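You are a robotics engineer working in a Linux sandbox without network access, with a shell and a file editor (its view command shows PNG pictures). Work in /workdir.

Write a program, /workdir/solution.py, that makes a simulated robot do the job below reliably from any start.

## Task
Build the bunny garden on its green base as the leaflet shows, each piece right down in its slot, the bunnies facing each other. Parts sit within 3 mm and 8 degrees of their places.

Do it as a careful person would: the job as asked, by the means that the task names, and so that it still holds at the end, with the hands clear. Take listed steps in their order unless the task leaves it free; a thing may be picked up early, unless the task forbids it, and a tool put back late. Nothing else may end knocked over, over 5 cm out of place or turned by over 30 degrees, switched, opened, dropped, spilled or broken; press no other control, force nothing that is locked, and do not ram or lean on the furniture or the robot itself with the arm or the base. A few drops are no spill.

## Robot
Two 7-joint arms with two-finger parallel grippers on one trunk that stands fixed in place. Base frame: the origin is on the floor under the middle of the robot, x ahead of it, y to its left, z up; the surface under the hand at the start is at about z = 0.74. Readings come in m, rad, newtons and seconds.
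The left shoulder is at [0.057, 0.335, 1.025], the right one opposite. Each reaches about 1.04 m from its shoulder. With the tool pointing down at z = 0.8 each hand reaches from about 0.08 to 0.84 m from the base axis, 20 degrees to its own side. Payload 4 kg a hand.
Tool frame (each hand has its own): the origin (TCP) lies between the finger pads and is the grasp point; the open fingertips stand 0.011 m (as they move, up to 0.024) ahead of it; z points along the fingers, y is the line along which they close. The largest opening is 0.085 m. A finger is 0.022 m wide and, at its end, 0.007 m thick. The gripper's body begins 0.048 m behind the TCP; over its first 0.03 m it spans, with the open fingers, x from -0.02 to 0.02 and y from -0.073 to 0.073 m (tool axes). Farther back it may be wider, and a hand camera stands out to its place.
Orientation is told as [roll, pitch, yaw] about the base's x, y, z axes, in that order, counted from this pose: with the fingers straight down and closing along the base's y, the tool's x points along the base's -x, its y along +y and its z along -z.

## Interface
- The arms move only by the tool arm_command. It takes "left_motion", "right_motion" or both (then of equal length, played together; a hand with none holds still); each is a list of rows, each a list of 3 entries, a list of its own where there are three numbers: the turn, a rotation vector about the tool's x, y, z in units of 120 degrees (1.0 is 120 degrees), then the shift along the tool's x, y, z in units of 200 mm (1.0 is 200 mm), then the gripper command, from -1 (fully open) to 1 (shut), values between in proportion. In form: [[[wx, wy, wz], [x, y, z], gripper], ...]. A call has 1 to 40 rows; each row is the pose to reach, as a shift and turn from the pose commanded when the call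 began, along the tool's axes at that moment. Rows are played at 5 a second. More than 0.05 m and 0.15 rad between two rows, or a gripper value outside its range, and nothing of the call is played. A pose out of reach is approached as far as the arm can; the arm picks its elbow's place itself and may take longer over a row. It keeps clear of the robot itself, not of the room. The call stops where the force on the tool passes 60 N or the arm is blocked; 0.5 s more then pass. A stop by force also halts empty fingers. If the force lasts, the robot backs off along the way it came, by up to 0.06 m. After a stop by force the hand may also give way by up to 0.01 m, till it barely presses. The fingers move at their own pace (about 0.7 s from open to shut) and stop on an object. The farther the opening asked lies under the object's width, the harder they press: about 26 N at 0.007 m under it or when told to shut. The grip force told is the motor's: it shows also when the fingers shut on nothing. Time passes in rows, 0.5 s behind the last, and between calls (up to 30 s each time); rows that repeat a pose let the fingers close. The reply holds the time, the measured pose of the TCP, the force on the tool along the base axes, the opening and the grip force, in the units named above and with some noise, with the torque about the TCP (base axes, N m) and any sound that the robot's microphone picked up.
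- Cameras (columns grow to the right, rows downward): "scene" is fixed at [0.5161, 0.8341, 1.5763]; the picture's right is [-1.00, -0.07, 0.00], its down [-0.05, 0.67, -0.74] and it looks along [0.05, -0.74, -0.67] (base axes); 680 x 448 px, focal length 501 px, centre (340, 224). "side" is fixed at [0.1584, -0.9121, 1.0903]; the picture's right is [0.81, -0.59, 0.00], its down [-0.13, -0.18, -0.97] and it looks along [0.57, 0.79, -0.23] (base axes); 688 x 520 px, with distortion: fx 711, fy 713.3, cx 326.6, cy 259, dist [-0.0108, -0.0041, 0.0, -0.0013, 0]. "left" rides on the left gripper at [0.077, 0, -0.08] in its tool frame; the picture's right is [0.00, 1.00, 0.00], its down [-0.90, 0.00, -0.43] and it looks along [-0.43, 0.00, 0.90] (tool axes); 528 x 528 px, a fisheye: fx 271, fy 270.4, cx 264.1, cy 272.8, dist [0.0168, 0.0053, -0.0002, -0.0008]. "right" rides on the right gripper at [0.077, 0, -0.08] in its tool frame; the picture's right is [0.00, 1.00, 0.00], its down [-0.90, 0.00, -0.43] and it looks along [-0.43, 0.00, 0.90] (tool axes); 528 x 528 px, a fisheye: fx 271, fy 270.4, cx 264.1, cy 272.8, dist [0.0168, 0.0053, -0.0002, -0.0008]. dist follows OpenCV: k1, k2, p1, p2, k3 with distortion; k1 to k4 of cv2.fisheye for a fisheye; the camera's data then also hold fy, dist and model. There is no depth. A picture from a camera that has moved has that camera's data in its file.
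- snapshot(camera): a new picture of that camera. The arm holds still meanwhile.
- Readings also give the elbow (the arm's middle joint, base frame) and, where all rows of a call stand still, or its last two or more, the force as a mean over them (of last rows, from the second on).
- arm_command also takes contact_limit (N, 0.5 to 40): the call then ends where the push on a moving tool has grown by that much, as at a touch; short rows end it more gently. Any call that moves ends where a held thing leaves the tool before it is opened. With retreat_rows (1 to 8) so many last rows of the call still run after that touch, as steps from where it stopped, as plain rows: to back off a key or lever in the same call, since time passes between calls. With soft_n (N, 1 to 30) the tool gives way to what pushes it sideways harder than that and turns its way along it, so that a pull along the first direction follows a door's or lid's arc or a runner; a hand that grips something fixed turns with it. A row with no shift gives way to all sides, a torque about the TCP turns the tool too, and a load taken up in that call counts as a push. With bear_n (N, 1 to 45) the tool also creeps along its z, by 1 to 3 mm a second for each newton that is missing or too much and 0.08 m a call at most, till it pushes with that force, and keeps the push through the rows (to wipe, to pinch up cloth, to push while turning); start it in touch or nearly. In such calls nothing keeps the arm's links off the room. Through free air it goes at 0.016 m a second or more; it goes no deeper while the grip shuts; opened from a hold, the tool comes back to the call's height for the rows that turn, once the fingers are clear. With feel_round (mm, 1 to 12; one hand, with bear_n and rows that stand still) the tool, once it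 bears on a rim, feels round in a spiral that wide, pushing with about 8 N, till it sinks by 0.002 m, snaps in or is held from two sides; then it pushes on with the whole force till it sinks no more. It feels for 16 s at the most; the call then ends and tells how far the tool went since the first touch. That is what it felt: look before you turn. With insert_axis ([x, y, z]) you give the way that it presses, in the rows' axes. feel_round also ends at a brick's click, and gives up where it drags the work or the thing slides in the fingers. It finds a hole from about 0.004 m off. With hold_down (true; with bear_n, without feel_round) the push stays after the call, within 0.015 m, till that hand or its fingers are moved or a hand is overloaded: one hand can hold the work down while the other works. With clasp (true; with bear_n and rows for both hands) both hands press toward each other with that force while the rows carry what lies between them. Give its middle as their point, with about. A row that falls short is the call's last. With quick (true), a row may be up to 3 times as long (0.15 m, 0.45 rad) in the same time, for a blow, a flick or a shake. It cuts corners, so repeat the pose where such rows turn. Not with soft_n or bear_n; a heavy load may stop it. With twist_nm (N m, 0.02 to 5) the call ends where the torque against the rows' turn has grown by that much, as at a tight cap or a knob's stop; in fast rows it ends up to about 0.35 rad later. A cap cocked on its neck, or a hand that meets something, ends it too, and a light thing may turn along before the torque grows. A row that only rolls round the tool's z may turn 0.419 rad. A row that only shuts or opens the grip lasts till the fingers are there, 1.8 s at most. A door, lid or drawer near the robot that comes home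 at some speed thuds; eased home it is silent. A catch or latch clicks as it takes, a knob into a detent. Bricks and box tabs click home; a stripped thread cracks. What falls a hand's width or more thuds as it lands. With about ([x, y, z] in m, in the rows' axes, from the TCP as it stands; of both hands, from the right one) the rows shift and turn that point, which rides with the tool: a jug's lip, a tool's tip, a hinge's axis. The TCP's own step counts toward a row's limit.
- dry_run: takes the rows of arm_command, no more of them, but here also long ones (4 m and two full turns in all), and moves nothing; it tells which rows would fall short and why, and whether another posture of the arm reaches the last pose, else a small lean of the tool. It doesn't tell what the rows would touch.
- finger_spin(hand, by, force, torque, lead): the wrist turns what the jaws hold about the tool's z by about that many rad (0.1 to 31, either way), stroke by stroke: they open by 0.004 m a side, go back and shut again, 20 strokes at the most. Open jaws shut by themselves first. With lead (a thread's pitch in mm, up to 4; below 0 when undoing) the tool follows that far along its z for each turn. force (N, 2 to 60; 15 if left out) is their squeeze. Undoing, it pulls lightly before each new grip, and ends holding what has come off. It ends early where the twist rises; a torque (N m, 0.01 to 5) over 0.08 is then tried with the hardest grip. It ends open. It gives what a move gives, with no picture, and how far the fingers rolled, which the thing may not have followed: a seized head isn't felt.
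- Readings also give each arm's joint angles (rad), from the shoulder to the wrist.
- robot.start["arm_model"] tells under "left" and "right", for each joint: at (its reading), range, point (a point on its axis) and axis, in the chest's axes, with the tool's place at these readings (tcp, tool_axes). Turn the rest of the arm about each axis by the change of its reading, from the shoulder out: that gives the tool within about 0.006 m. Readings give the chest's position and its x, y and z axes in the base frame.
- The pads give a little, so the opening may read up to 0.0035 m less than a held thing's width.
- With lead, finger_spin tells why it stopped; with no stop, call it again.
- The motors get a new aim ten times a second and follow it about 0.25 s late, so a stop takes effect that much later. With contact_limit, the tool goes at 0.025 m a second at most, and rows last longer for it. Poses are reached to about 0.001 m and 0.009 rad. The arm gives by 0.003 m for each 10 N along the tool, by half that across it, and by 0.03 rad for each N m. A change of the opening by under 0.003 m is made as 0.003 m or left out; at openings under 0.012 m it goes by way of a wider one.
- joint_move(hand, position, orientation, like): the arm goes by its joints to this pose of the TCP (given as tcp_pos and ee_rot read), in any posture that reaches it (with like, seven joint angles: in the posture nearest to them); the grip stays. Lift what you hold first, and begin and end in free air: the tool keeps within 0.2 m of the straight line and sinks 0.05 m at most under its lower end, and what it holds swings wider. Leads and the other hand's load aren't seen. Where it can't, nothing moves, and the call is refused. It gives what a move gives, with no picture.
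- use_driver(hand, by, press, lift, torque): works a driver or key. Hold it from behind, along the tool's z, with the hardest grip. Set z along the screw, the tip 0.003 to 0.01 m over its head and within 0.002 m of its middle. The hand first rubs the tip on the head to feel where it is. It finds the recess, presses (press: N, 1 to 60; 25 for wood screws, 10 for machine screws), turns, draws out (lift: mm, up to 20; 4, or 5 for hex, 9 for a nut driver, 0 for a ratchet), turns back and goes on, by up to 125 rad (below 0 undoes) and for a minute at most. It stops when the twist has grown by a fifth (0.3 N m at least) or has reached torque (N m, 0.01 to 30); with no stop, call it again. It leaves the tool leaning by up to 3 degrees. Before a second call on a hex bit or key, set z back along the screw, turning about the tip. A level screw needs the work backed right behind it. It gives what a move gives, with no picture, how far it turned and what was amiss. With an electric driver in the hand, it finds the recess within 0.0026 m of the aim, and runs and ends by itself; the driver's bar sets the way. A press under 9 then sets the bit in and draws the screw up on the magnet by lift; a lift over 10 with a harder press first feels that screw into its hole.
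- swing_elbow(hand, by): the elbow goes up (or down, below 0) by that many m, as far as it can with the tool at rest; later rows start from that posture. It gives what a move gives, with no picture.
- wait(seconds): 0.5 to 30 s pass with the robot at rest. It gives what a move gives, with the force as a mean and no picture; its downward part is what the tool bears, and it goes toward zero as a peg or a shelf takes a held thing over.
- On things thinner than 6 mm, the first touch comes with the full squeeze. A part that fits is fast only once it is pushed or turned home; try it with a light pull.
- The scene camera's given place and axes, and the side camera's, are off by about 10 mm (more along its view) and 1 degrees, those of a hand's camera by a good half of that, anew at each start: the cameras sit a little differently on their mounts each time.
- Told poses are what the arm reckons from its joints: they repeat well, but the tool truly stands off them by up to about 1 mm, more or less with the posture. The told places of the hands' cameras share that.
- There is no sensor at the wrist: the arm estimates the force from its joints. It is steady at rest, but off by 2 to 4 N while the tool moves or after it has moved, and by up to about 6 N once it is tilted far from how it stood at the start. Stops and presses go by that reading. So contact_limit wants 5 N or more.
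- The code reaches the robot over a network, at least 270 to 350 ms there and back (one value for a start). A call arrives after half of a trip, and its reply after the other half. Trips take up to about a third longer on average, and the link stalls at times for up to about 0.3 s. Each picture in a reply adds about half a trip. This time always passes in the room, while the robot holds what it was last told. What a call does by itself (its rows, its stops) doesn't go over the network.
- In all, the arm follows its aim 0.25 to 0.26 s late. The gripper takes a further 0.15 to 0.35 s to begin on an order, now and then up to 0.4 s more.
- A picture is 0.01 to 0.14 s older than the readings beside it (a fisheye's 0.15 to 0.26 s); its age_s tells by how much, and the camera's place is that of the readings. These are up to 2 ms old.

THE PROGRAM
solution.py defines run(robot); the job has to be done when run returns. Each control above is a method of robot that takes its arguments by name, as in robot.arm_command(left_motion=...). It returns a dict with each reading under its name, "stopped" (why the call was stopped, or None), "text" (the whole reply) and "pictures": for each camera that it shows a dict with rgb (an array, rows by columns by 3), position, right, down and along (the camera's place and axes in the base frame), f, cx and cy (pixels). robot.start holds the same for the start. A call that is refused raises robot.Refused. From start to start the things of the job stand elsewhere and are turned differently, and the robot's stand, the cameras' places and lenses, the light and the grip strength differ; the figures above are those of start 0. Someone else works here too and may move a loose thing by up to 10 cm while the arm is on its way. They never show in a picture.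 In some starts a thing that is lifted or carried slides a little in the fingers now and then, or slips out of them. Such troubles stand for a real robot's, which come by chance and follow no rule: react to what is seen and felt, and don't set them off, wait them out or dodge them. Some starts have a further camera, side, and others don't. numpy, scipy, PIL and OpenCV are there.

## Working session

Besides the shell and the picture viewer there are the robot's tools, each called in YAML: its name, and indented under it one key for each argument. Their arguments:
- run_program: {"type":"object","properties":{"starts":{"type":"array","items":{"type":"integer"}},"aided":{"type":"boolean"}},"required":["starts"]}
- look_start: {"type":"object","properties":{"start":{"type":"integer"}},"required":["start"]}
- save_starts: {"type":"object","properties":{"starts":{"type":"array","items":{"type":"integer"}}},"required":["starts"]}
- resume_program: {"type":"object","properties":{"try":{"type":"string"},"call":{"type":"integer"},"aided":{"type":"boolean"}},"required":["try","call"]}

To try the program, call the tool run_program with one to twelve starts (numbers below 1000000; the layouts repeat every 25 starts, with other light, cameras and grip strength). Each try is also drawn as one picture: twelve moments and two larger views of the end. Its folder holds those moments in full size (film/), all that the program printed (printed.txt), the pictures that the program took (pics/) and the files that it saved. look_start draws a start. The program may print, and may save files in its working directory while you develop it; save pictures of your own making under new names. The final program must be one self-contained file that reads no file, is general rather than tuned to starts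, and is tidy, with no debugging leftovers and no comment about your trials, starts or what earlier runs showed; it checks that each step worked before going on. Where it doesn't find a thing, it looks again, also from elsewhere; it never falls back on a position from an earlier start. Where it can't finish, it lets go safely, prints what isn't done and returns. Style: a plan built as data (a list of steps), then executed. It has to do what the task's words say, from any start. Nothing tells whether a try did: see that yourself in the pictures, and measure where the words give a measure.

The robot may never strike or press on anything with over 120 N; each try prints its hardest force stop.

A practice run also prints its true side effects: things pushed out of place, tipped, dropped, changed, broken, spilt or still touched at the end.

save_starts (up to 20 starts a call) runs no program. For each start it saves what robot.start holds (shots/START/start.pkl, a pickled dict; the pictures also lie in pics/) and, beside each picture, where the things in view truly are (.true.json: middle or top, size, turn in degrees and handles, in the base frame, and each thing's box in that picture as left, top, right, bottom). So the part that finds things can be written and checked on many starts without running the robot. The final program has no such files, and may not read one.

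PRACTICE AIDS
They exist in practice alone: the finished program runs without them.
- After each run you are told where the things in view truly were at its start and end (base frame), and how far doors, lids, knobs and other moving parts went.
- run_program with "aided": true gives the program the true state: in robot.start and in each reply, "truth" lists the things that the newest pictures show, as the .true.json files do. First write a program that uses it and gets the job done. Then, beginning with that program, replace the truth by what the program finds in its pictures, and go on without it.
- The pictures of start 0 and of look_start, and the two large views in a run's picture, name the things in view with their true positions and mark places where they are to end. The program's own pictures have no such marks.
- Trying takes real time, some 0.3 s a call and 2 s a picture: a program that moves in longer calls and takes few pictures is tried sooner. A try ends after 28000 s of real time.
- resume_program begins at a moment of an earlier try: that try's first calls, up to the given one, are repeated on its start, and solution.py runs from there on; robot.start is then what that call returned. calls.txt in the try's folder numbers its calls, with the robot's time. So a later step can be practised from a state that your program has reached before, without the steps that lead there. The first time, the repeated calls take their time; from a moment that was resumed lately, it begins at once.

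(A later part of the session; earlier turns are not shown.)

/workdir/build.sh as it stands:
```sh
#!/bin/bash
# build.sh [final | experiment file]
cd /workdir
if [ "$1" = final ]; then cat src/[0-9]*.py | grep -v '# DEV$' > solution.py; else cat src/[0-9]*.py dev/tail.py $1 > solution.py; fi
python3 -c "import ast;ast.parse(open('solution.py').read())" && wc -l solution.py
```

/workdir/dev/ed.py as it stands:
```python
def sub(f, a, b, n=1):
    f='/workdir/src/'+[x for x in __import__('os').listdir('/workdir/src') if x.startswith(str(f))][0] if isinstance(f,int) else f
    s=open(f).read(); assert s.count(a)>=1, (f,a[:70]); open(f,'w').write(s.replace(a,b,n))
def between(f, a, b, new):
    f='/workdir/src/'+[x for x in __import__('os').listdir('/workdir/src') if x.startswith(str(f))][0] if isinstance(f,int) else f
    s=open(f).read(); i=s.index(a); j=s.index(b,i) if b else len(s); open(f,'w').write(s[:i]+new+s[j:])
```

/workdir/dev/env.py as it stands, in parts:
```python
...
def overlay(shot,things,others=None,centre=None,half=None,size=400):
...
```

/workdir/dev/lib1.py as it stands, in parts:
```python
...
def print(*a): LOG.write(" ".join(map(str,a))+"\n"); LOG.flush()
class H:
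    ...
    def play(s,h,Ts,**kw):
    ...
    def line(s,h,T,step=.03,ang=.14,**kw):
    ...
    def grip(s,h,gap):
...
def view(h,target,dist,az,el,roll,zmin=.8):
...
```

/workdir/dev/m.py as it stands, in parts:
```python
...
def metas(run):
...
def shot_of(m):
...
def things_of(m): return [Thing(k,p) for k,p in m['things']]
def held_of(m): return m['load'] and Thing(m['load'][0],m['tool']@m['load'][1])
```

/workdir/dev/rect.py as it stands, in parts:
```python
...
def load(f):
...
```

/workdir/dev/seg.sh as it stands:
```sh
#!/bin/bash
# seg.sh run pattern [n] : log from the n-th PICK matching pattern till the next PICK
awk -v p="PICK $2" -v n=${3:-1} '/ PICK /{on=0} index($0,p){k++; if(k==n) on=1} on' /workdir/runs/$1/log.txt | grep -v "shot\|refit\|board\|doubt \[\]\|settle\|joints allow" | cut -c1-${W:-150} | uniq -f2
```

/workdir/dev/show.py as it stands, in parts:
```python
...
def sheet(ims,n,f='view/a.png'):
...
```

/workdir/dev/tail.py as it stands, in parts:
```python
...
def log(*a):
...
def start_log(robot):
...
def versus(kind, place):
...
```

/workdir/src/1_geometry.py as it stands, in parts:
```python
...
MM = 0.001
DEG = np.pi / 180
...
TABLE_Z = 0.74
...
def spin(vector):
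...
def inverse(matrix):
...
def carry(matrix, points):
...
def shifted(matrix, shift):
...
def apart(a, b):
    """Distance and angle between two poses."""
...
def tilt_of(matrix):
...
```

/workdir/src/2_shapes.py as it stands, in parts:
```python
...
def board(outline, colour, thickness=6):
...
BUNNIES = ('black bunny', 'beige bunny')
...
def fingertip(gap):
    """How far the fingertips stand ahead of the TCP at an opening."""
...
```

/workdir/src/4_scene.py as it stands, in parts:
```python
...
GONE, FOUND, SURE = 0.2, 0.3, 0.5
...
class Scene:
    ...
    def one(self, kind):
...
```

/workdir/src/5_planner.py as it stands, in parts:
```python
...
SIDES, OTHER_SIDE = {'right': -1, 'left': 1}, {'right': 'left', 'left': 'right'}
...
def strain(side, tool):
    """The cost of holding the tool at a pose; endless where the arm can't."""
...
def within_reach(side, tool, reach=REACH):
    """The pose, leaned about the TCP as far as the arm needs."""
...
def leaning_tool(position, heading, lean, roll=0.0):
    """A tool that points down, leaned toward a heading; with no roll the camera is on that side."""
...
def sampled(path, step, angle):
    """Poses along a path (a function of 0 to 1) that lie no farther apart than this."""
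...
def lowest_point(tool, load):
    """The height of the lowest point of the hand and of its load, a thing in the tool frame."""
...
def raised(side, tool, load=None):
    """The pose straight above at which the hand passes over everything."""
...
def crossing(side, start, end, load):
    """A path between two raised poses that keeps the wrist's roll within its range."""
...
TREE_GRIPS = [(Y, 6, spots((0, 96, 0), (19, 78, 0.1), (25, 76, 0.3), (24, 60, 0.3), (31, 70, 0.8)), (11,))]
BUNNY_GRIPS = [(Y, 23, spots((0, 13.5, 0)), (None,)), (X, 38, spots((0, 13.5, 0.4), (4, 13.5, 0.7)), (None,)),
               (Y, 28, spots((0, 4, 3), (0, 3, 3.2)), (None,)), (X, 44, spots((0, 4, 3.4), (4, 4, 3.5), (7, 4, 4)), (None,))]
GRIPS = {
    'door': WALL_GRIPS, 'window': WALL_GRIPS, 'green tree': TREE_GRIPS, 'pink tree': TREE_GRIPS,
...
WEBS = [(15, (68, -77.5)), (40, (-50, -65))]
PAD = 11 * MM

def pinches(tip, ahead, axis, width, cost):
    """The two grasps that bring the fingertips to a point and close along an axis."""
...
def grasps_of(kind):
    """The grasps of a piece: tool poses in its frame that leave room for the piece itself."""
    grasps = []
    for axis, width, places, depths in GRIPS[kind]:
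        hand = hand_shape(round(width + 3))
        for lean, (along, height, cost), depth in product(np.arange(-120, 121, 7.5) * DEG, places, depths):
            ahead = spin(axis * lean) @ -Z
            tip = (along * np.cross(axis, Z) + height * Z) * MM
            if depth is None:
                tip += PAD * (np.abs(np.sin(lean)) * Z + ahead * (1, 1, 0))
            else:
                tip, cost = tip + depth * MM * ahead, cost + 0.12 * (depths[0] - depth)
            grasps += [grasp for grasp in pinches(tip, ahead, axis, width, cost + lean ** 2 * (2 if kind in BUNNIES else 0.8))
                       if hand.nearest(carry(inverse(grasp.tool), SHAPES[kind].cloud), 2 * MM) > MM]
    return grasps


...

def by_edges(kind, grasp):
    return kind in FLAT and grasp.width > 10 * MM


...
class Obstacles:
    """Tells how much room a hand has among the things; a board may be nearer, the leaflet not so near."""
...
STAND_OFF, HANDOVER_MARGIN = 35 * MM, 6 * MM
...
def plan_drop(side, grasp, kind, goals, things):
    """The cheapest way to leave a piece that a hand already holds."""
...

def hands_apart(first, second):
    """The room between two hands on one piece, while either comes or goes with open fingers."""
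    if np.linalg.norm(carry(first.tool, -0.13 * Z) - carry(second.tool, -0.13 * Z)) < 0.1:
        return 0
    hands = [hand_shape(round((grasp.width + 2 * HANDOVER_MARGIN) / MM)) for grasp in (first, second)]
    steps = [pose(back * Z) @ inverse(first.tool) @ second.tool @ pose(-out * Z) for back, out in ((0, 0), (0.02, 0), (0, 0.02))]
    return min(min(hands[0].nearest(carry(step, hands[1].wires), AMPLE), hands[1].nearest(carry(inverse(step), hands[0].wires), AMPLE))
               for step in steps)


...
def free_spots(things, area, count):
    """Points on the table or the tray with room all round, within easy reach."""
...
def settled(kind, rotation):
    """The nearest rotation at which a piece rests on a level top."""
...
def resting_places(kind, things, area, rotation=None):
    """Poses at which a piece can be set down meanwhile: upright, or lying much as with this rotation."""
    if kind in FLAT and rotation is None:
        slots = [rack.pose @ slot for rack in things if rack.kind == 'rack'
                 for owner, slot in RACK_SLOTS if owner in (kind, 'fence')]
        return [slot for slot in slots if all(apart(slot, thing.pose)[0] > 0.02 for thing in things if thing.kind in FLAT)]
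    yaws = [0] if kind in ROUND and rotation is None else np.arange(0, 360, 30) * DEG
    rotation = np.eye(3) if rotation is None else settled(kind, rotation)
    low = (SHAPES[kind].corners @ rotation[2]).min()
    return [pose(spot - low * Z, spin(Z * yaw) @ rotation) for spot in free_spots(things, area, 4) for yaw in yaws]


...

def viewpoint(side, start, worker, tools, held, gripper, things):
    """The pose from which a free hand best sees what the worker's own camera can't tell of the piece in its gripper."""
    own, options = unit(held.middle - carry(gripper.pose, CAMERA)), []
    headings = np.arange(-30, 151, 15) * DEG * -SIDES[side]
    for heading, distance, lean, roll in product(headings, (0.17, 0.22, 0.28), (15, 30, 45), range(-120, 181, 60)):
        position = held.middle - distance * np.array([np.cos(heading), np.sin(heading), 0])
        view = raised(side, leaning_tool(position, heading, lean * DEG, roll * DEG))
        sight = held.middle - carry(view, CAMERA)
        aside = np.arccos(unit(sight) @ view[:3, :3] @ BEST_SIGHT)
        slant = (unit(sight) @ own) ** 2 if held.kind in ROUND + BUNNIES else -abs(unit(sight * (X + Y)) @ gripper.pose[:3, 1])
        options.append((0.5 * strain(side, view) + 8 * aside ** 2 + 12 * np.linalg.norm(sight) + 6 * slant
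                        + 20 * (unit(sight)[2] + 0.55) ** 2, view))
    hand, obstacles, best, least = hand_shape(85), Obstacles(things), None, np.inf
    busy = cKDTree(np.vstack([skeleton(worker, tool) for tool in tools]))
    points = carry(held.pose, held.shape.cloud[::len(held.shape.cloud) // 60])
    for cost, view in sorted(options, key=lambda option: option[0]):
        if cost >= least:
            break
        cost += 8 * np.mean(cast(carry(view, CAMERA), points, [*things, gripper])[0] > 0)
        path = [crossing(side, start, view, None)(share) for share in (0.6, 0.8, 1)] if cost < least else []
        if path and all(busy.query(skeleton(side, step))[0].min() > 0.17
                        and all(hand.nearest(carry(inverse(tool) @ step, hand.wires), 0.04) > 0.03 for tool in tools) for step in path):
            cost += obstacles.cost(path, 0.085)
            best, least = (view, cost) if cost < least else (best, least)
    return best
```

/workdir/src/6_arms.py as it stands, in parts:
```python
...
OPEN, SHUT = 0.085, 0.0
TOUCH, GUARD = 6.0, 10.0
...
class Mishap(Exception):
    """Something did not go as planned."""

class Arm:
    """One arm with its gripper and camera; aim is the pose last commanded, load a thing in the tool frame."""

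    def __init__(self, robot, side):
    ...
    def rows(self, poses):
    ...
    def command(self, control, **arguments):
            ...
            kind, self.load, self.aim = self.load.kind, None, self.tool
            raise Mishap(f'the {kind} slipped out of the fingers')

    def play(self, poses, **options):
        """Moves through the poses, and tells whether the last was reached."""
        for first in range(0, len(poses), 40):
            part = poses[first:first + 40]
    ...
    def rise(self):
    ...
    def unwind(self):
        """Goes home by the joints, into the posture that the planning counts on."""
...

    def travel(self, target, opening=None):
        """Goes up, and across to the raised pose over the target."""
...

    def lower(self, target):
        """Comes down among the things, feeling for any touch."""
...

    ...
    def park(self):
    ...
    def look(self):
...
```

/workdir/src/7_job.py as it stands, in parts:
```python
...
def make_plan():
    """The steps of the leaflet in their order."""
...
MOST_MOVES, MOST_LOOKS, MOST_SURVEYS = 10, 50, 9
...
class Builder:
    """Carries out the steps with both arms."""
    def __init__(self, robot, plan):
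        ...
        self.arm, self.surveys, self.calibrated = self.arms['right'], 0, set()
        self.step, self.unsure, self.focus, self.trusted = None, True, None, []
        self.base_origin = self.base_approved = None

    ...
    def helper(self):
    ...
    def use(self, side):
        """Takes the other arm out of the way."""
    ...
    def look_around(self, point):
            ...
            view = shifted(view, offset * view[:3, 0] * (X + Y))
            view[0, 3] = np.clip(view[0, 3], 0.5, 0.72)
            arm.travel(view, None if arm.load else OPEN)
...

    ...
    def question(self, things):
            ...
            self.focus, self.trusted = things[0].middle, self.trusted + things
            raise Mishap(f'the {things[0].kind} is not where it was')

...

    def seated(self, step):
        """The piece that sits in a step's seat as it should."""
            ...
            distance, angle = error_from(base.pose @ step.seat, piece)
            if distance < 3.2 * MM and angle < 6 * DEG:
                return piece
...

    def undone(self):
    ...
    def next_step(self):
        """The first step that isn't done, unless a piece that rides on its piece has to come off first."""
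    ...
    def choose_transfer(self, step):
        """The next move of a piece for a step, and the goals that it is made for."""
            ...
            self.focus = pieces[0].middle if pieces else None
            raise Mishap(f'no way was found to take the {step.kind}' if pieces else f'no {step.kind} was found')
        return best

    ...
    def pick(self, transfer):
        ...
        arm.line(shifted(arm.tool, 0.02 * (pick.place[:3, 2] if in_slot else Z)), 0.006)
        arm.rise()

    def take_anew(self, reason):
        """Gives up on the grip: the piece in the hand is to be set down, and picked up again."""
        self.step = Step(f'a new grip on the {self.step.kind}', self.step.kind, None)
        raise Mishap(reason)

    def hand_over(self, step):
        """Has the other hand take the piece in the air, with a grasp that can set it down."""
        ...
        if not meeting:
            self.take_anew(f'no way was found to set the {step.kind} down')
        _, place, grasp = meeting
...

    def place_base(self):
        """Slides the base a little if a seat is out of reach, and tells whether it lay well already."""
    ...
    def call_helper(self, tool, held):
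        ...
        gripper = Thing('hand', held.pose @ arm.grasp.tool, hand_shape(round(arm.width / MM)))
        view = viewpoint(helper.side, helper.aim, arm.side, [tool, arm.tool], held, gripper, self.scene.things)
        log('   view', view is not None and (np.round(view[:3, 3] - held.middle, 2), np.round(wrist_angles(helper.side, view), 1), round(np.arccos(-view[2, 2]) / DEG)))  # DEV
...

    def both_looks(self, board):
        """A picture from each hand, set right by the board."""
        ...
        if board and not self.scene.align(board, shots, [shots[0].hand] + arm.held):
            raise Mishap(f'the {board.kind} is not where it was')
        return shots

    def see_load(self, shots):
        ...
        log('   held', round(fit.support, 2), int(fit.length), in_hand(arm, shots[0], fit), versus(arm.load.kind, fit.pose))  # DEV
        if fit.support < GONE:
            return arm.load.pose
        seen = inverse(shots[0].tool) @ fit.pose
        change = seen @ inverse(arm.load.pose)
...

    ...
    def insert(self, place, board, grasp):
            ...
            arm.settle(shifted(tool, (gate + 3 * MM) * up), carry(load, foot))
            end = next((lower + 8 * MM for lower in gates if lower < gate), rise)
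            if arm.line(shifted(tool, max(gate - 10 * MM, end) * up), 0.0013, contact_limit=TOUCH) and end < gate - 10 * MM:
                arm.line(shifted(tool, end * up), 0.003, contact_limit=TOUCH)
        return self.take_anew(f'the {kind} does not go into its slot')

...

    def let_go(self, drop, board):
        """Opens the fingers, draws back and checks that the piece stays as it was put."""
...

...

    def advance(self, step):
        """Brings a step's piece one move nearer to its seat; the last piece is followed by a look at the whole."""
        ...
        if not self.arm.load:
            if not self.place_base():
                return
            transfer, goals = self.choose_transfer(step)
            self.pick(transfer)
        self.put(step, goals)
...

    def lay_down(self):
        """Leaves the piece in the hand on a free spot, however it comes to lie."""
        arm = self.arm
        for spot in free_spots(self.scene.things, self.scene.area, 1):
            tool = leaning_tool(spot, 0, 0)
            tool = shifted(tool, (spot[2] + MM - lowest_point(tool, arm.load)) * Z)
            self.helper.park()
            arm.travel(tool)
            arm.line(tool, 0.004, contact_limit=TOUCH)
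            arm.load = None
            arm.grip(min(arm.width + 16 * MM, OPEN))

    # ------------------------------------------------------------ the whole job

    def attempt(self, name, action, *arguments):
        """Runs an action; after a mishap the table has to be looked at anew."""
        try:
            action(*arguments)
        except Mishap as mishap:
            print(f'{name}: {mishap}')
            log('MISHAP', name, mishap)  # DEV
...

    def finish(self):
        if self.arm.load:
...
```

```bash
cd /workdir && W=140 dev/seg.sh 016_start2 "beige bunny" | head -16; echo; W=140 dev/seg.sh 016_start23 "black bunny" 2 | head -14;  grep " held " runs/016_start2/log.txt | awk '$1>127 && $1<147' | cut -c1-120; cat > /tmp/a.py <<'E'
exec(open('/workdir/dev/m.py').read())
ims=[]
for run,k0 in (('016_start2',128),('016_start2',155),('016_start23',146)):
    M=metas(run); ks=[k for k in M if k>k0]; ks=[ks[0],ks[2],ks[3],ks[4]]
    for k in ks:
        m=M[k] if M[k]['load'] else M[k-1]
        s=shot_of(M[k]); ims.append(overlay(s,[],None,held_of(m).middle,.045,280))
sheet(ims,4)
E
python3 /tmp/a.py
```

```text
 147   321 PICK beige bunny right cost 0.0 w23 tip [ 0.  0. 13.] lean 0 | pick 0.0 at [ 0.653 -0.189  0.749] tilt 0 open 35 back q [1.  1.3]
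 151   328    seen 0.61 188 [-0.2  0.6  0.1] [-0.1  0.1 -1. ] | vs truth [-0.3 -0.5  0.1] y-0 t0/0
 154   334    grip 23.1 [-0.   0.   0.2]
 156   338 DROP beige bunny 0.0 at [ 0.618 -0.069  0.75 ] tilt 0 open 32 back
 158   342    held 0.33 230 [0.1 0.2 0.1] [-0.2 -0.3  0.2] | vs truth [ 1.1 -2.2 -0.1] y3 t0/1
 158   342    view (array([-0.17,  0.  ,  0.12]), array([ 1.1, -0.1]), 45)
 162   355    held 0.2 337 [ 0.2  0.1 -0.2] [-0.1  0.1  0.2] | vs truth [ 1.3 -1.1  0.6] y4 t0/1
 162   355    at [-0.4 -0.5 24.2] [-0.3 -0.4 -0.3] h 24.0..24.4 rise 0.0
 165   362    ~ touch [0.4, -0.8, 2.1]
 167   362    held 0.28 213 [0.1 0.3 0.4] [-0.2 -0.2  0.1] | vs truth [ 1.4 -1.6  0.2] y3 t0/1
 167   362    at [-0.2  0.7  8. ] [-0.2 -0.1  0.1] h 7.9..8.0 rise 0.0
 170   369    ~ touch [0.0, -1.1, 1.3]
 172   369    held 0.29 212 [0.1 0.3 0.1] [-0.3  0.1  0.2] | vs truth [ 1.4 -1.  -0.5] y4 t1/1
 172   369    at [0.1 0.9 8.2] [ 0.3  0.4 -0. ] h 8.0..8.3 rise 0.0
 175   375    ~ touch [0.2, -0.5, 2.3]
 177   375    held 0.26 213 [-0.1  0.2  0. ] [-0.3 -0.1  0.2] | vs truth [ 1.1 -1.6 -0.4] y4 t0/1

 138   335 PICK black bunny left cost 1.1 w38 tip [ 0. -3. 16.] lean 15 | pick 0.0 at [ 0.536 -0.129  0.74 ] tilt 0 open 50 back q [1.4 1. ]
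 142   346    seen 0.69 358 [0.6 0.3 0.1] [-0.1 -0.4  0.3] | vs truth [0.2 0.5 0.1] y2 t0/0
 145   352    grip 37.6 [-0.3 -0.4  0.2]
 147   356 DROP black bunny 0.6 at [0.713 0.036 0.75 ] tilt 0 open 47 back
 149   362    held 0.04 281 [-0.5  0.1 -0.3] [-0.1 -0.3  0. ] | vs truth [-0.2  2.7 13.3] y-84 t1/13
 149   362    view (array([-0.17,  0.  ,  0.12]), array([ 0.9, -1. ]), 45)
 151   374    ~ touch [0.7, 0.9, 1.2]
 152   375    ~ touch [0.3, 1.1, 2.6]
 152   375 MISHAP black bunny a hand met something on its way down
 162   396 scene lacks {} seated XX...
 162   396 DROP black bunny 0.4 at [0.713 0.036 0.75 ] tilt 0 open 47 back
 164   404    held 0.04 293 [0.2 0.  0. ] [0.  0.2 0. ] | vs truth [ 0.9  7.3 14.2] y-77 t0/39
 164   404    view (array([-0.17,  0.  ,  0.12]), array([ 0.9, -2.1]), 45)
 166   417    ~ touch [-0.9, 2.6, 1.3]
 131   292    held 0.59 290 [ 1.2 -0.6  0.6] [ 0.2  0.3 -0. ] | vs truth [ 0.3 -1.5  0.4] y1 t0/2
 135   301    held 0.5 404 [ 0.1 -0.4  0.1] [ 0.2 -0.4  0.1] | vs truth [ 0.3 -1.2  0.3] y1 t1/2
 141   310    held 0.54 273 [ 0.2 -0.2  0.1] [0.  0.4 0.1] | vs truth [ 0.  -1.   0.2] y0 t1/2
```

View /workdir/view/a.png

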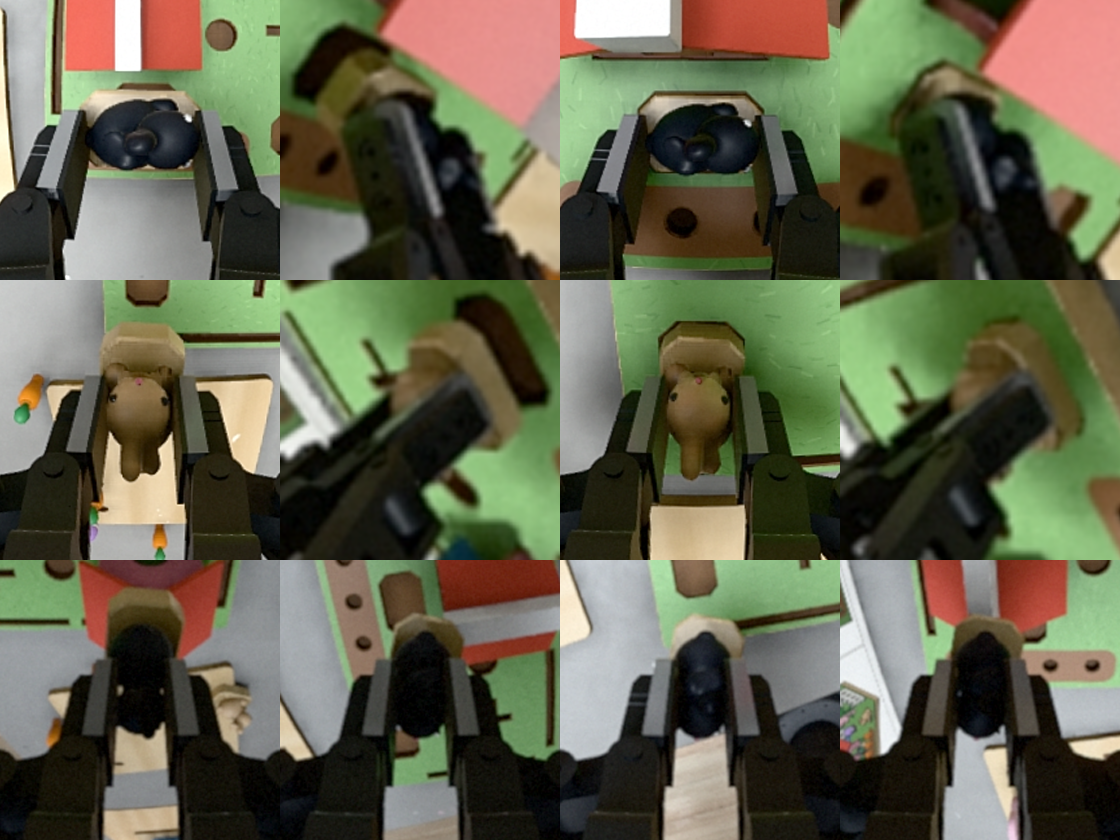

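```bash
cd /workdir
cat > dev/bstat.py <<'E'
import sys,re
for run in sys.argv[1:]:
    L=open(f'/workdir/runs/{run}/log.txt').read().split('\n'); on=False
    for l in L:
        if ' PICK ' in l: on='bunny' in l; pick=' '.join(l.split()[3:4])+' '+l[l.find(' w'):l.find('|')]; at=''
        if on and ' held ' in l: held=l.split()[-1]
        if on and ' at [' in l and ' h ' in l: at=l[l.find(' h '):]
        if on and 'RESEAT' in l: at+=' RESEAT'
        if on and ' placed ' in l and at: print(run,pick,at,held,'->',l.split()[-1])
E
python3 dev/bstat.py 011_start{3,4,5} 012_start{3,4,5} 014_start9 015_start{0,1,2,11,20,23} 2>&1 | cut -c1-120
```

```text
012_start3 black  w44 tip [0. 4. 4.] lean 0   h 6.9..6.9 rise 7.5 t0/0 -> t1/0
012_start3 beige  w44 tip [0. 1. 5.] lean 8   h 12.1..12.4 rise 11.0 t1/2 -> t4/0
012_start3 beige  w44 tip [0. 1. 5.] lean 8   h 5.8..6.3 rise 6.5 t1/3 -> t1/0
012_start4 black  w44 tip [0. 4. 4.] lean 0   h 8.4..8.5 rise 7.8 t0/0 -> t1/0
012_start4 beige  w44 tip [0. 1. 5.] lean 8   h 3.7..4.2 rise 3.9 t0/4 -> t1/0
012_start5 black  w44 tip [0. 4. 4.] lean 0   h 8.5..8.7 rise 7.0 t1/0 -> t1/0
012_start5 beige  w44 tip [0. 0. 4.] lean 0   h 25.8..29.1 rise 12.8 t0/7 -> t0/0
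012_start5 beige  w44 tip [0. 1. 5.] lean 8   h 6.4..6.6 rise 6.8 t0/0 -> t1/0
014_start9 black  w44 tip [ 0. -3.  7.] lean 15   h 7.5..7.6 rise 6.5 t0/1 -> t0/0
014_start9 beige  w44 tip [0. 1. 5.] lean 8   h 1.4..1.8 rise 1.6 t0/5 -> t0/0
015_start0 black  w44 tip [ 0. -1.  5.] lean 8   h 8.7..8.8 rise 7.4 t0/2 -> t2/13
015_start0 beige  w44 tip [0. 1. 5.] lean 8   h 7.8..8.2 rise 7.2 t0/2 -> t1/0
015_start0 black  w44 tip [0. 4. 4.] lean 0   h 8.4..8.5 rise 7.1 t0/2 -> t2/0
015_start1 black  w44 tip [ 0. -3.  7.] lean 15   h 7.9..8.0 rise 6.8 t0/2 -> t2/12
015_start1 black  w44 tip [0. 3. 5.] lean 8   h 8.6..8.8 rise 6.7 t0/9 -> t2/0
015_start1 beige  w44 tip [0. 1. 5.] lean 8   h 10.3..10.4 rise 8.7 t0/6 -> t1/22
015_start1 beige  w44 tip [0. 1. 5.] lean 8   h 5.4..5.4 rise 6.1 t0/2 -> t1/0
015_start2 black  w44 tip [ 0. -5.  9.] lean 30   h 7.5..7.8 rise 6.8 t1/7 -> t1/27
015_start2 black  w44 tip [ 0. -0.  8.] lean 23   h 8.0..8.3 rise 7.3 t1/4 -> t1/0
015_start2 beige  w44 tip [0. 3. 7.] lean 15   h 6.5..6.6 rise 6.6 t0/4 -> t1/7
015_start11 black  w44 tip [ 0. -1.  5.] lean 8   h 7.1..7.4 rise 7.2 t0/1 -> t2/0
015_start11 beige  w44 tip [0. 0. 4.] lean 0   h 8.2..8.4 rise 7.6 t0/4 -> t1/0
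015_start20 black  w44 tip [0. 7. 4.] lean 0   h 8.5..8.7 rise 6.9 t0/2 -> t4/10
015_start20 beige  w44 tip [0. 0. 4.] lean 0   h 7.3..7.8 rise 7.5 t1/1 -> t2/0
015_start23 black  w44 tip [0. 4. 4.] lean 0   h 5.4..5.5 rise 5.7 t0/1 -> t1/0
015_start23 beige  w44 tip [0. 0. 4.] lean 0   h 7.7..7.9 rise 8.0 t0/1 -> t2/7
```

```bash
cd /workdir && cat > /tmp/e.py <<'E'
exec(open('/workdir/dev/ed.py').read())
between(5,'BUNNY_GRIPS = ','GRIPS = {','''BUNNY_GRIPS = [(Y, 28, spots((0, 4, 0), (0, 3, 0.2)), (None,)),
               (X, 44, spots((0, 4, 0.4), (4, 4, 0.5), (7, 4, 1)), (None,))]
''')
sub(5,"lean ** 2 * (2 if kind in BUNNIES else 0.8)","lean ** 2 * (3 if kind in BUNNIES else 0.8)")
sub(5,'''def by_edges(''','''def presses():
    """Tool poses in a bunny's frame at which the fingertips bear on the ledges at both ends of its plinth."""
    poses = []
    for lean, along in product(np.arange(-45, 46, 7.5) * DEG, (0, -3, 3)):
        ahead, across = spin(X * lean) @ -Z, spin(X * lean) @ Y
        tip = np.array([-0.5, along, 12]) * MM + np.sign(lean) * PAD * across * (1, 0.6, 1)
        poses += pinches(tip, ahead, X, 40, 2 * lean ** 2 + 0.1 * abs(along))
    return poses


def by_edges(''')
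sub(5,'''def hands_apart(''','''def plan_press(place, things, tools):
    """The side and the tool pose for pressing a bunny down, if any; tools are the present poses of the arms on offer."""
    obstacles, options = Obstacles(things), []
    for side, press in product(tools, presses()):
        tool = place @ press.tool
        cost = press.cost + strain(side, tool) + apart(tool, tools[side])[1]
        if cost < np.inf:
            outside = within_reach(side, shifted(tool, 1.3 * STAND_OFF * Z))
            way = [*np.linspace(tool, outside, 8), *np.linspace(outside, raised(side, outside), 8)]
            options.append((cost + obstacles.cost(way, press.width), side, tool))
    cost, side, tool = min(options, key=lambda option: option[0], default=(np.inf, None, None))
    return (side, tool) if cost < np.inf else None


def hands_apart(''')
sub(5,"poses += pinches(tip, ahead, X, 40,","poses += pinches(tip, ahead, X, PRESS_GAP / MM,")
sub(5,"PAD = 11 * MM","PAD, PRESS_GAP = 11 * MM, 40 * MM")
sub(5,'''def viewpoint(side, start, worker, tools, held, gripper, things):''','''def viewpoint(side, start, worker, tools, held, gripper, things, reachable):''')
sub(5,"best, least = (view, cost) if cost < least else","best, least = (view, cost - 0.2) if cost < least and reachable(view) else")
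# --- arms
sub(6,'''class Arm:''','''class Doubt(Mishap):
    """A thing is not seen where it is thought to be."""


class Arm:''')
sub(6,'''            raise Mishap(f'the {kind} slipped out of the fingers')
''','''            raise Mishap(f'the {kind} slipped out of the fingers')
        if self.load and abs(self.gap - self.width) > 4.5 * MM:
            self.width, self.aim = self.gap, self.tool
            raise Mishap(f'the {self.load.kind} turned in the fingers')
''')
between(6,'    def travel(','    def lower(','''    def way_to(self, target):
        end = raised(self.side, target, self.load)
        return sampled(crossing(self.side, self.aim, end, self.load), 0.045, 0.14) + [end]

    def can_travel(self, target):
        with suppress(self.robot.Refused):
            return 'fall short' not in self.robot.dry_run(**self.rows(self.way_to(target)[-40:]))['text']
        return False

    def travel(self, target, opening=None):
        """Goes up, and across to the raised pose over the target."""
        self.rise()
        self.opening = self.opening if opening is None else opening
        if not self.play(self.way_to(target)) and not self.play(self.way_to(target)):
            if not self.load:
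                self.unwind()
            if self.load or not self.play(self.way_to(target)):
                raise Mishap('an arm could not go its way')

''')
# --- job
sub(7,"held, gripper, self.scene.things)","held, gripper, self.scene.things, helper.can_travel)")
sub(7,"            raise Mishap(f'the {things[0].kind} is not where it was')","            raise Doubt(f'the {things[0].kind} is not where it was')")
sub(7,"            raise Mishap(f'the {board.kind} is not where it was')","            raise Doubt(f'the {board.kind} is not where it was')")
between(7,'    def take_anew(','    def hand_over(','')
sub(7,"self.take_anew(f'no way","raise Mishap(f'no way")
sub(7,"return self.take_anew(f'the {kind}","raise Mishap(f'the {kind}")
sub(7,"view[0, 3] = np.clip(view[0, 3], 0.5, 0.72)","view[0, 3] = np.clip(view[0, 3], 0.58 if arm.load else 0.5, 0.72)")
sub(7,'''        if fit.support < GONE:
            return arm.load.pose
''','''        if fit.support < GONE / 2 and fit.length > 150:
            raise Mishap(f'the {arm.load.kind} does not lie in the fingers as it should')
        if fit.support < GONE:
            return arm.load.pose
''')
sub(7,"if lower < gate), rise)","if lower < gate), max(rise - 1.3 * MM, 0))")
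sub(7,'''    def let_go(''','''    def press_down(self, piece, place, sides):
        """Presses a bunny, which the fingers can't lower all the way, down into its pocket."""
        others = [thing for thing in self.scene.things if thing is not piece]
        press = plan_press(place, others, {side: self.arms[side].aim for side in sides})
        if press:
            side, tool = press
            arm = self.arm if len(sides) == 1 else self.use(side)
            outside = within_reach(side, shifted(tool, 1.3 * STAND_OFF * Z))
            arm.travel(outside, PRESS_GAP + 8 * MM)
            arm.lower(outside)
            if arm.line(shifted(tool, 12 * MM * Z), 0.004, contact_limit=TOUCH):
                arm.grip(PRESS_GAP)
                arm.line(shifted(tool, -MM * Z), 0.0013, contact_limit=GUARD)
                log('   PRESS', np.round((inverse(place) @ arm.tool - inverse(place) @ tool)[:3, 3] / MM, 1), round(tilt_of(tool) / DEG), round(arm.gap / MM, 1))  # DEV
                arm.line(shifted(arm.tool, 3 * MM * Z))
                arm.grip(PRESS_GAP + 8 * MM)
            arm.line(outside, 0.008)
            arm.rise()

    def let_go(''')
sub(5,"obstacles.cost(way, press.width)","obstacles.cost(way, press.width + 8 * MM)")
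sub(7,'''        arm.rise()
        shots = self.both_looks(board)
        others''','''        arm.rise()
        if board and piece.kind in BUNNIES:
            log('   loose', versus(piece.kind, arm.look() and piece.pose))  # DEV
            self.press_down(piece, piece.pose, [arm.side])
        shots = self.both_looks(board)
        others''')
sub(7,'''            transfer, goals = self.choose_transfer(step)
''','''            if self.press_again(step):
                return
            transfer, goals = self.choose_transfer(step)
''')
sub(7,'''            if not self.place_base():
                return
            if self.press_again(step):
''','''            if not self.place_base() or self.press_again(step):
''')
sub(7,'''    def advance(''','''    def press_again(self, step):
        """Presses a bunny that is caught in its pocket, every other time, and tells whether it did."""
        piece = step.kind in BUNNIES and step.seat is not None and self.seated(step, 8 * MM, 18 * DEG)
        if not piece or self.moves[step.name] % 2:
            return False
        self.unsure, self.focus = True, piece.middle
        self.press_down(piece, self.scene.one('base').pose @ step.seat, SIDES)
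        return True

    def advance(''')
sub(7,"def seated(self, step):","def seated(self, step, within=3.2 * MM, turned_by=6 * DEG):")
sub(7,"if distance < 3.2 * MM and angle < 6 * DEG:","if distance < within and angle < turned_by:")
between(7,'    def lay_down(','    # ------------------------------------------------------------ the whole job','''    def lay_down(self):
        """Leaves the piece in the hand on a free spot, upright if it may be, and has it looked for there."""
        arm, scene, kind = self.arm, self.scene, self.arm.load.kind
        rests = [(rest, 0) for rest in resting_places(kind, scene.things, scene.area, np.eye(3))]
        drop = None if by_edges(kind, arm.grasp) else plan_drop(arm.side, arm.grasp, kind, rests, scene.things)
        spots = free_spots(scene.things, scene.area, 4) or [np.r_[arm.tool[:2, 3], TABLE_Z]]
        tools = [leaning_tool(spot, 0, 0) for spot in spots]
        tools = [shifted(tool, (tool[2, 3] + MM - lowest_point(tool, arm.load)) * Z) for tool in tools]
        tool = drop.tool if drop else min(tools, key=partial(strain, arm.side))
        arm.rise()
        self.helper.park()
        arm.travel(tool)
        if arm.line(shifted(tool, 8 * MM * Z), 0.004, contact_limit=TOUCH):
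            arm.line(tool, 0.0013, contact_limit=TOUCH)
        arm.load = scene.held = None
        self.unsure, self.focus = True, tool[:3, 3]
        arm.grip(min(arm.width + 16 * MM, OPEN))
        arm.line(shifted(arm.tool, STAND_OFF * (drop.away if drop else Z)), 0.007)

''')
between(7,'    def attempt(','    def finish(','''    def attempt(self, name, action):
        """Runs an action; after a mishap the table has to be looked at anew, mostly with empty hands."""
        self.moves[name] += 1
        try:
            action()
        except Mishap as mishap:
            print(f'{name}: {mishap}')
            log('MISHAP', name, mishap)  # DEV
            self.unsure, self.bad_grip = True, not isinstance(mishap, Doubt)
            if self.scene.held and not self.arm.load:
                self.focus, self.scene.held = self.arm.tool[:3, 3], None

    def next_action(self):
        """The name of what is to be done now, how, and how often it may be tried."""
        if self.arm.load and self.unsure and self.bad_grip:
            return 'laying a piece down', self.lay_down, MOST_LOOKS
        if self.unsure:
            return 'looking', self.take_stock, MOST_LOOKS
        if not self.arm.load:
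            self.step = self.next_step()
        return self.step.name, partial(self.advance, self.step), MOST_MOVES

    def build(self):
        """Works through the steps, and goes back to any that came undone."""
        for arm in [*self.arms.values()] * 2:
            if apart(arm.aim, arm.home)[0] > 0.02:
                self.attempt('getting ready', arm.unwind)
        while self.unsure or self.arm.load or self.undone():
            name, action, most = self.next_action()
            if self.moves[name] >= most:
                break
            self.attempt(name, action)

''')
sub(7,"        self.step, self.unsure, self.focus, self.trusted = None, True, None, []\n","        self.step, self.moves, self.bad_grip = None, Counter(), False\n        self.unsure, self.focus, self.trusted = True, None, []\n")
sub(5,'''    rotation = np.eye(3) if rotation is None else settled(kind, rotation)
''','''    rotation = np.eye(3) if rotation is None or rotation[2, 2] == 1 else settled(kind, rotation)
''')
E
python3 /tmp/e.py; ./build.sh dev/x_bunny.py; grep -B3 "slipped" runs/016_start23/log.txt | tail -4 | cut -c1-200; grep -B3 "slipped" runs/015_start23/log.txt | cut -c1-100;  cat > /tmp/a.py <<'E'
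exec(open('/workdir/dev/m.py').read())
for run,k in (('015_start0',247),('015_start1',247),('015_start2',396),('015_start11',254),('015_start20',301),('015_start23',307)):
    m=metas(run)[k]; th=things_of(m); t=time.time(); r=plan_press(th[-1].pose,th[:-1],{m['side']:m['tool']})
    print(run,th[-1].kind,r and (np.round(carry(inverse(th[-1].pose)@r[1],np.array([[-PAD,0,fingertip(.04)],[PAD,0,fingertip(.04)]]))/MM,1).tolist(),round(apart(r[1],m['tool'])[1]/DEG)),round(time.time()-t,1))
E
python3 /tmp/a.py
```

```text
2402 solution.py
 941  2121    seen 0.52 345 [0.2 0.1 0. ] [-0.1 -0.5 -0.8] | vs truth [ 0.4 -0.3  0. ] y0 t1/0
 944  2127    grip 35.6 [ 1.1 -1.8  4.3]
 945  2130    ~ left ['stopped in row 4 (left hand): the held thing left the tool; the commanded pose is now the measured one']
 945  2130 MISHAP black bunny the black bunny slipped out of the fingers
 248   550    seen 0.41 343 [-0.4 -0.2  0.1] [-0.8  0.7  0.8] | vs truth [-0.7 -0.2 -0.7] y0 t1/0
 251   558    grip 43.9 [ 0.  -0.6  1.4]
 253   562    ~ right ['heard: thud', 'stopped in row 6 (right hand): the held thing left the tool; 
 253   562 MISHAP black bunny the black bunny slipped out of the fingers
015_start0 black bunny ([[-0.5, -14.4, 14.9], [-0.5, 7.4, 12.0]], 2) 0.5
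015_start1 black bunny ([[-0.5, -14.0, 17.7], [-0.5, 7.3, 12.0]], 2) 0.3
015_start2 beige bunny ([[-0.5, 17.0, 17.7], [-0.5, -4.3, 12.0]], 3) 0.3
015_start11 black bunny ([[-0.5, 7.3, 12.0], [-0.5, -14.0, 17.7]], 8) 0.3
015_start20 black bunny ([[-0.5, -8.0, 12.0], [-0.5, 14.0, 12.0]], 1) 0.2
015_start23 beige bunny ([[-0.5, 11.0, 12.0], [-0.5, -11.0, 12.0]], 1) 0.1
```

```bash
cd /workdir && cat > dev/x_drop.py <<'E'


MOST_LOOKS, MOST_MOVES = 200, 8
def print(*a): pass
def run(robot):
    start_log(robot)
    rng = np.random.default_rng(int(abs(robot.start['left_tcp_pos'][0]) * 1e4) + int(time.time()) % 1000)
    b = Builder(robot, make_plan()); left, dropped = [None], set()
    pick, play = Builder.pick, Arm.play
    def picked(self, t):
        left[0] = int(rng.choice([rng.integers(1, 14), rng.integers(14, 55), rng.integers(14, 55)])) if self.step.name not in dropped and rng.random() < 0.8 else None
        if left[0] and t.piece.kind in ('fence', 'carrot') and rng.random() < 0.35: left[0] = None
        dropped.add(self.step.name); pick(self, t)
    def played(self, poses, **k):
        if self.load and left[0] is not None:
            if len(poses) >= left[0]:
                n, left[0] = left[0], None
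                if not play(self, poses[:n], **k): return False
                kind, z = self.load.kind, lowest_point(self.tool, self.load); self.load = None
                self.opening = self.width + 6 * MM; play(self, [self.aim] * 6); self.opening = 0; play(self, [self.aim] * 2)
                log('DROPPED', kind, np.round(self.tool[:2, 3], 3), 'from %.0f' % ((z - TABLE_Z) / MM), 'gap', round(self.gap / MM, 1))
                if self.gap > 2 * MM: self.grip(OPEN)
                raise Mishap(f'the {kind} was dropped')
            left[0] -= len(poses)
        return play(self, poses, **k)
    Builder.pick, Arm.play = picked, played
    for _ in range(4):
        b.build()
        if not b.undone(): break
        log('GIVEUP', b.step.name)
        if b.arm.load: b.attempt('letting go', b.lay_down)
        b.plan.remove(b.undone()[0]); b.surveys = min(b.surveys, MOST_SURVEYS - 1); b.place_base = lambda: True
    b.finish()
E
./build.sh dev/x_drop.py
```

```text
2420 solution.py
```

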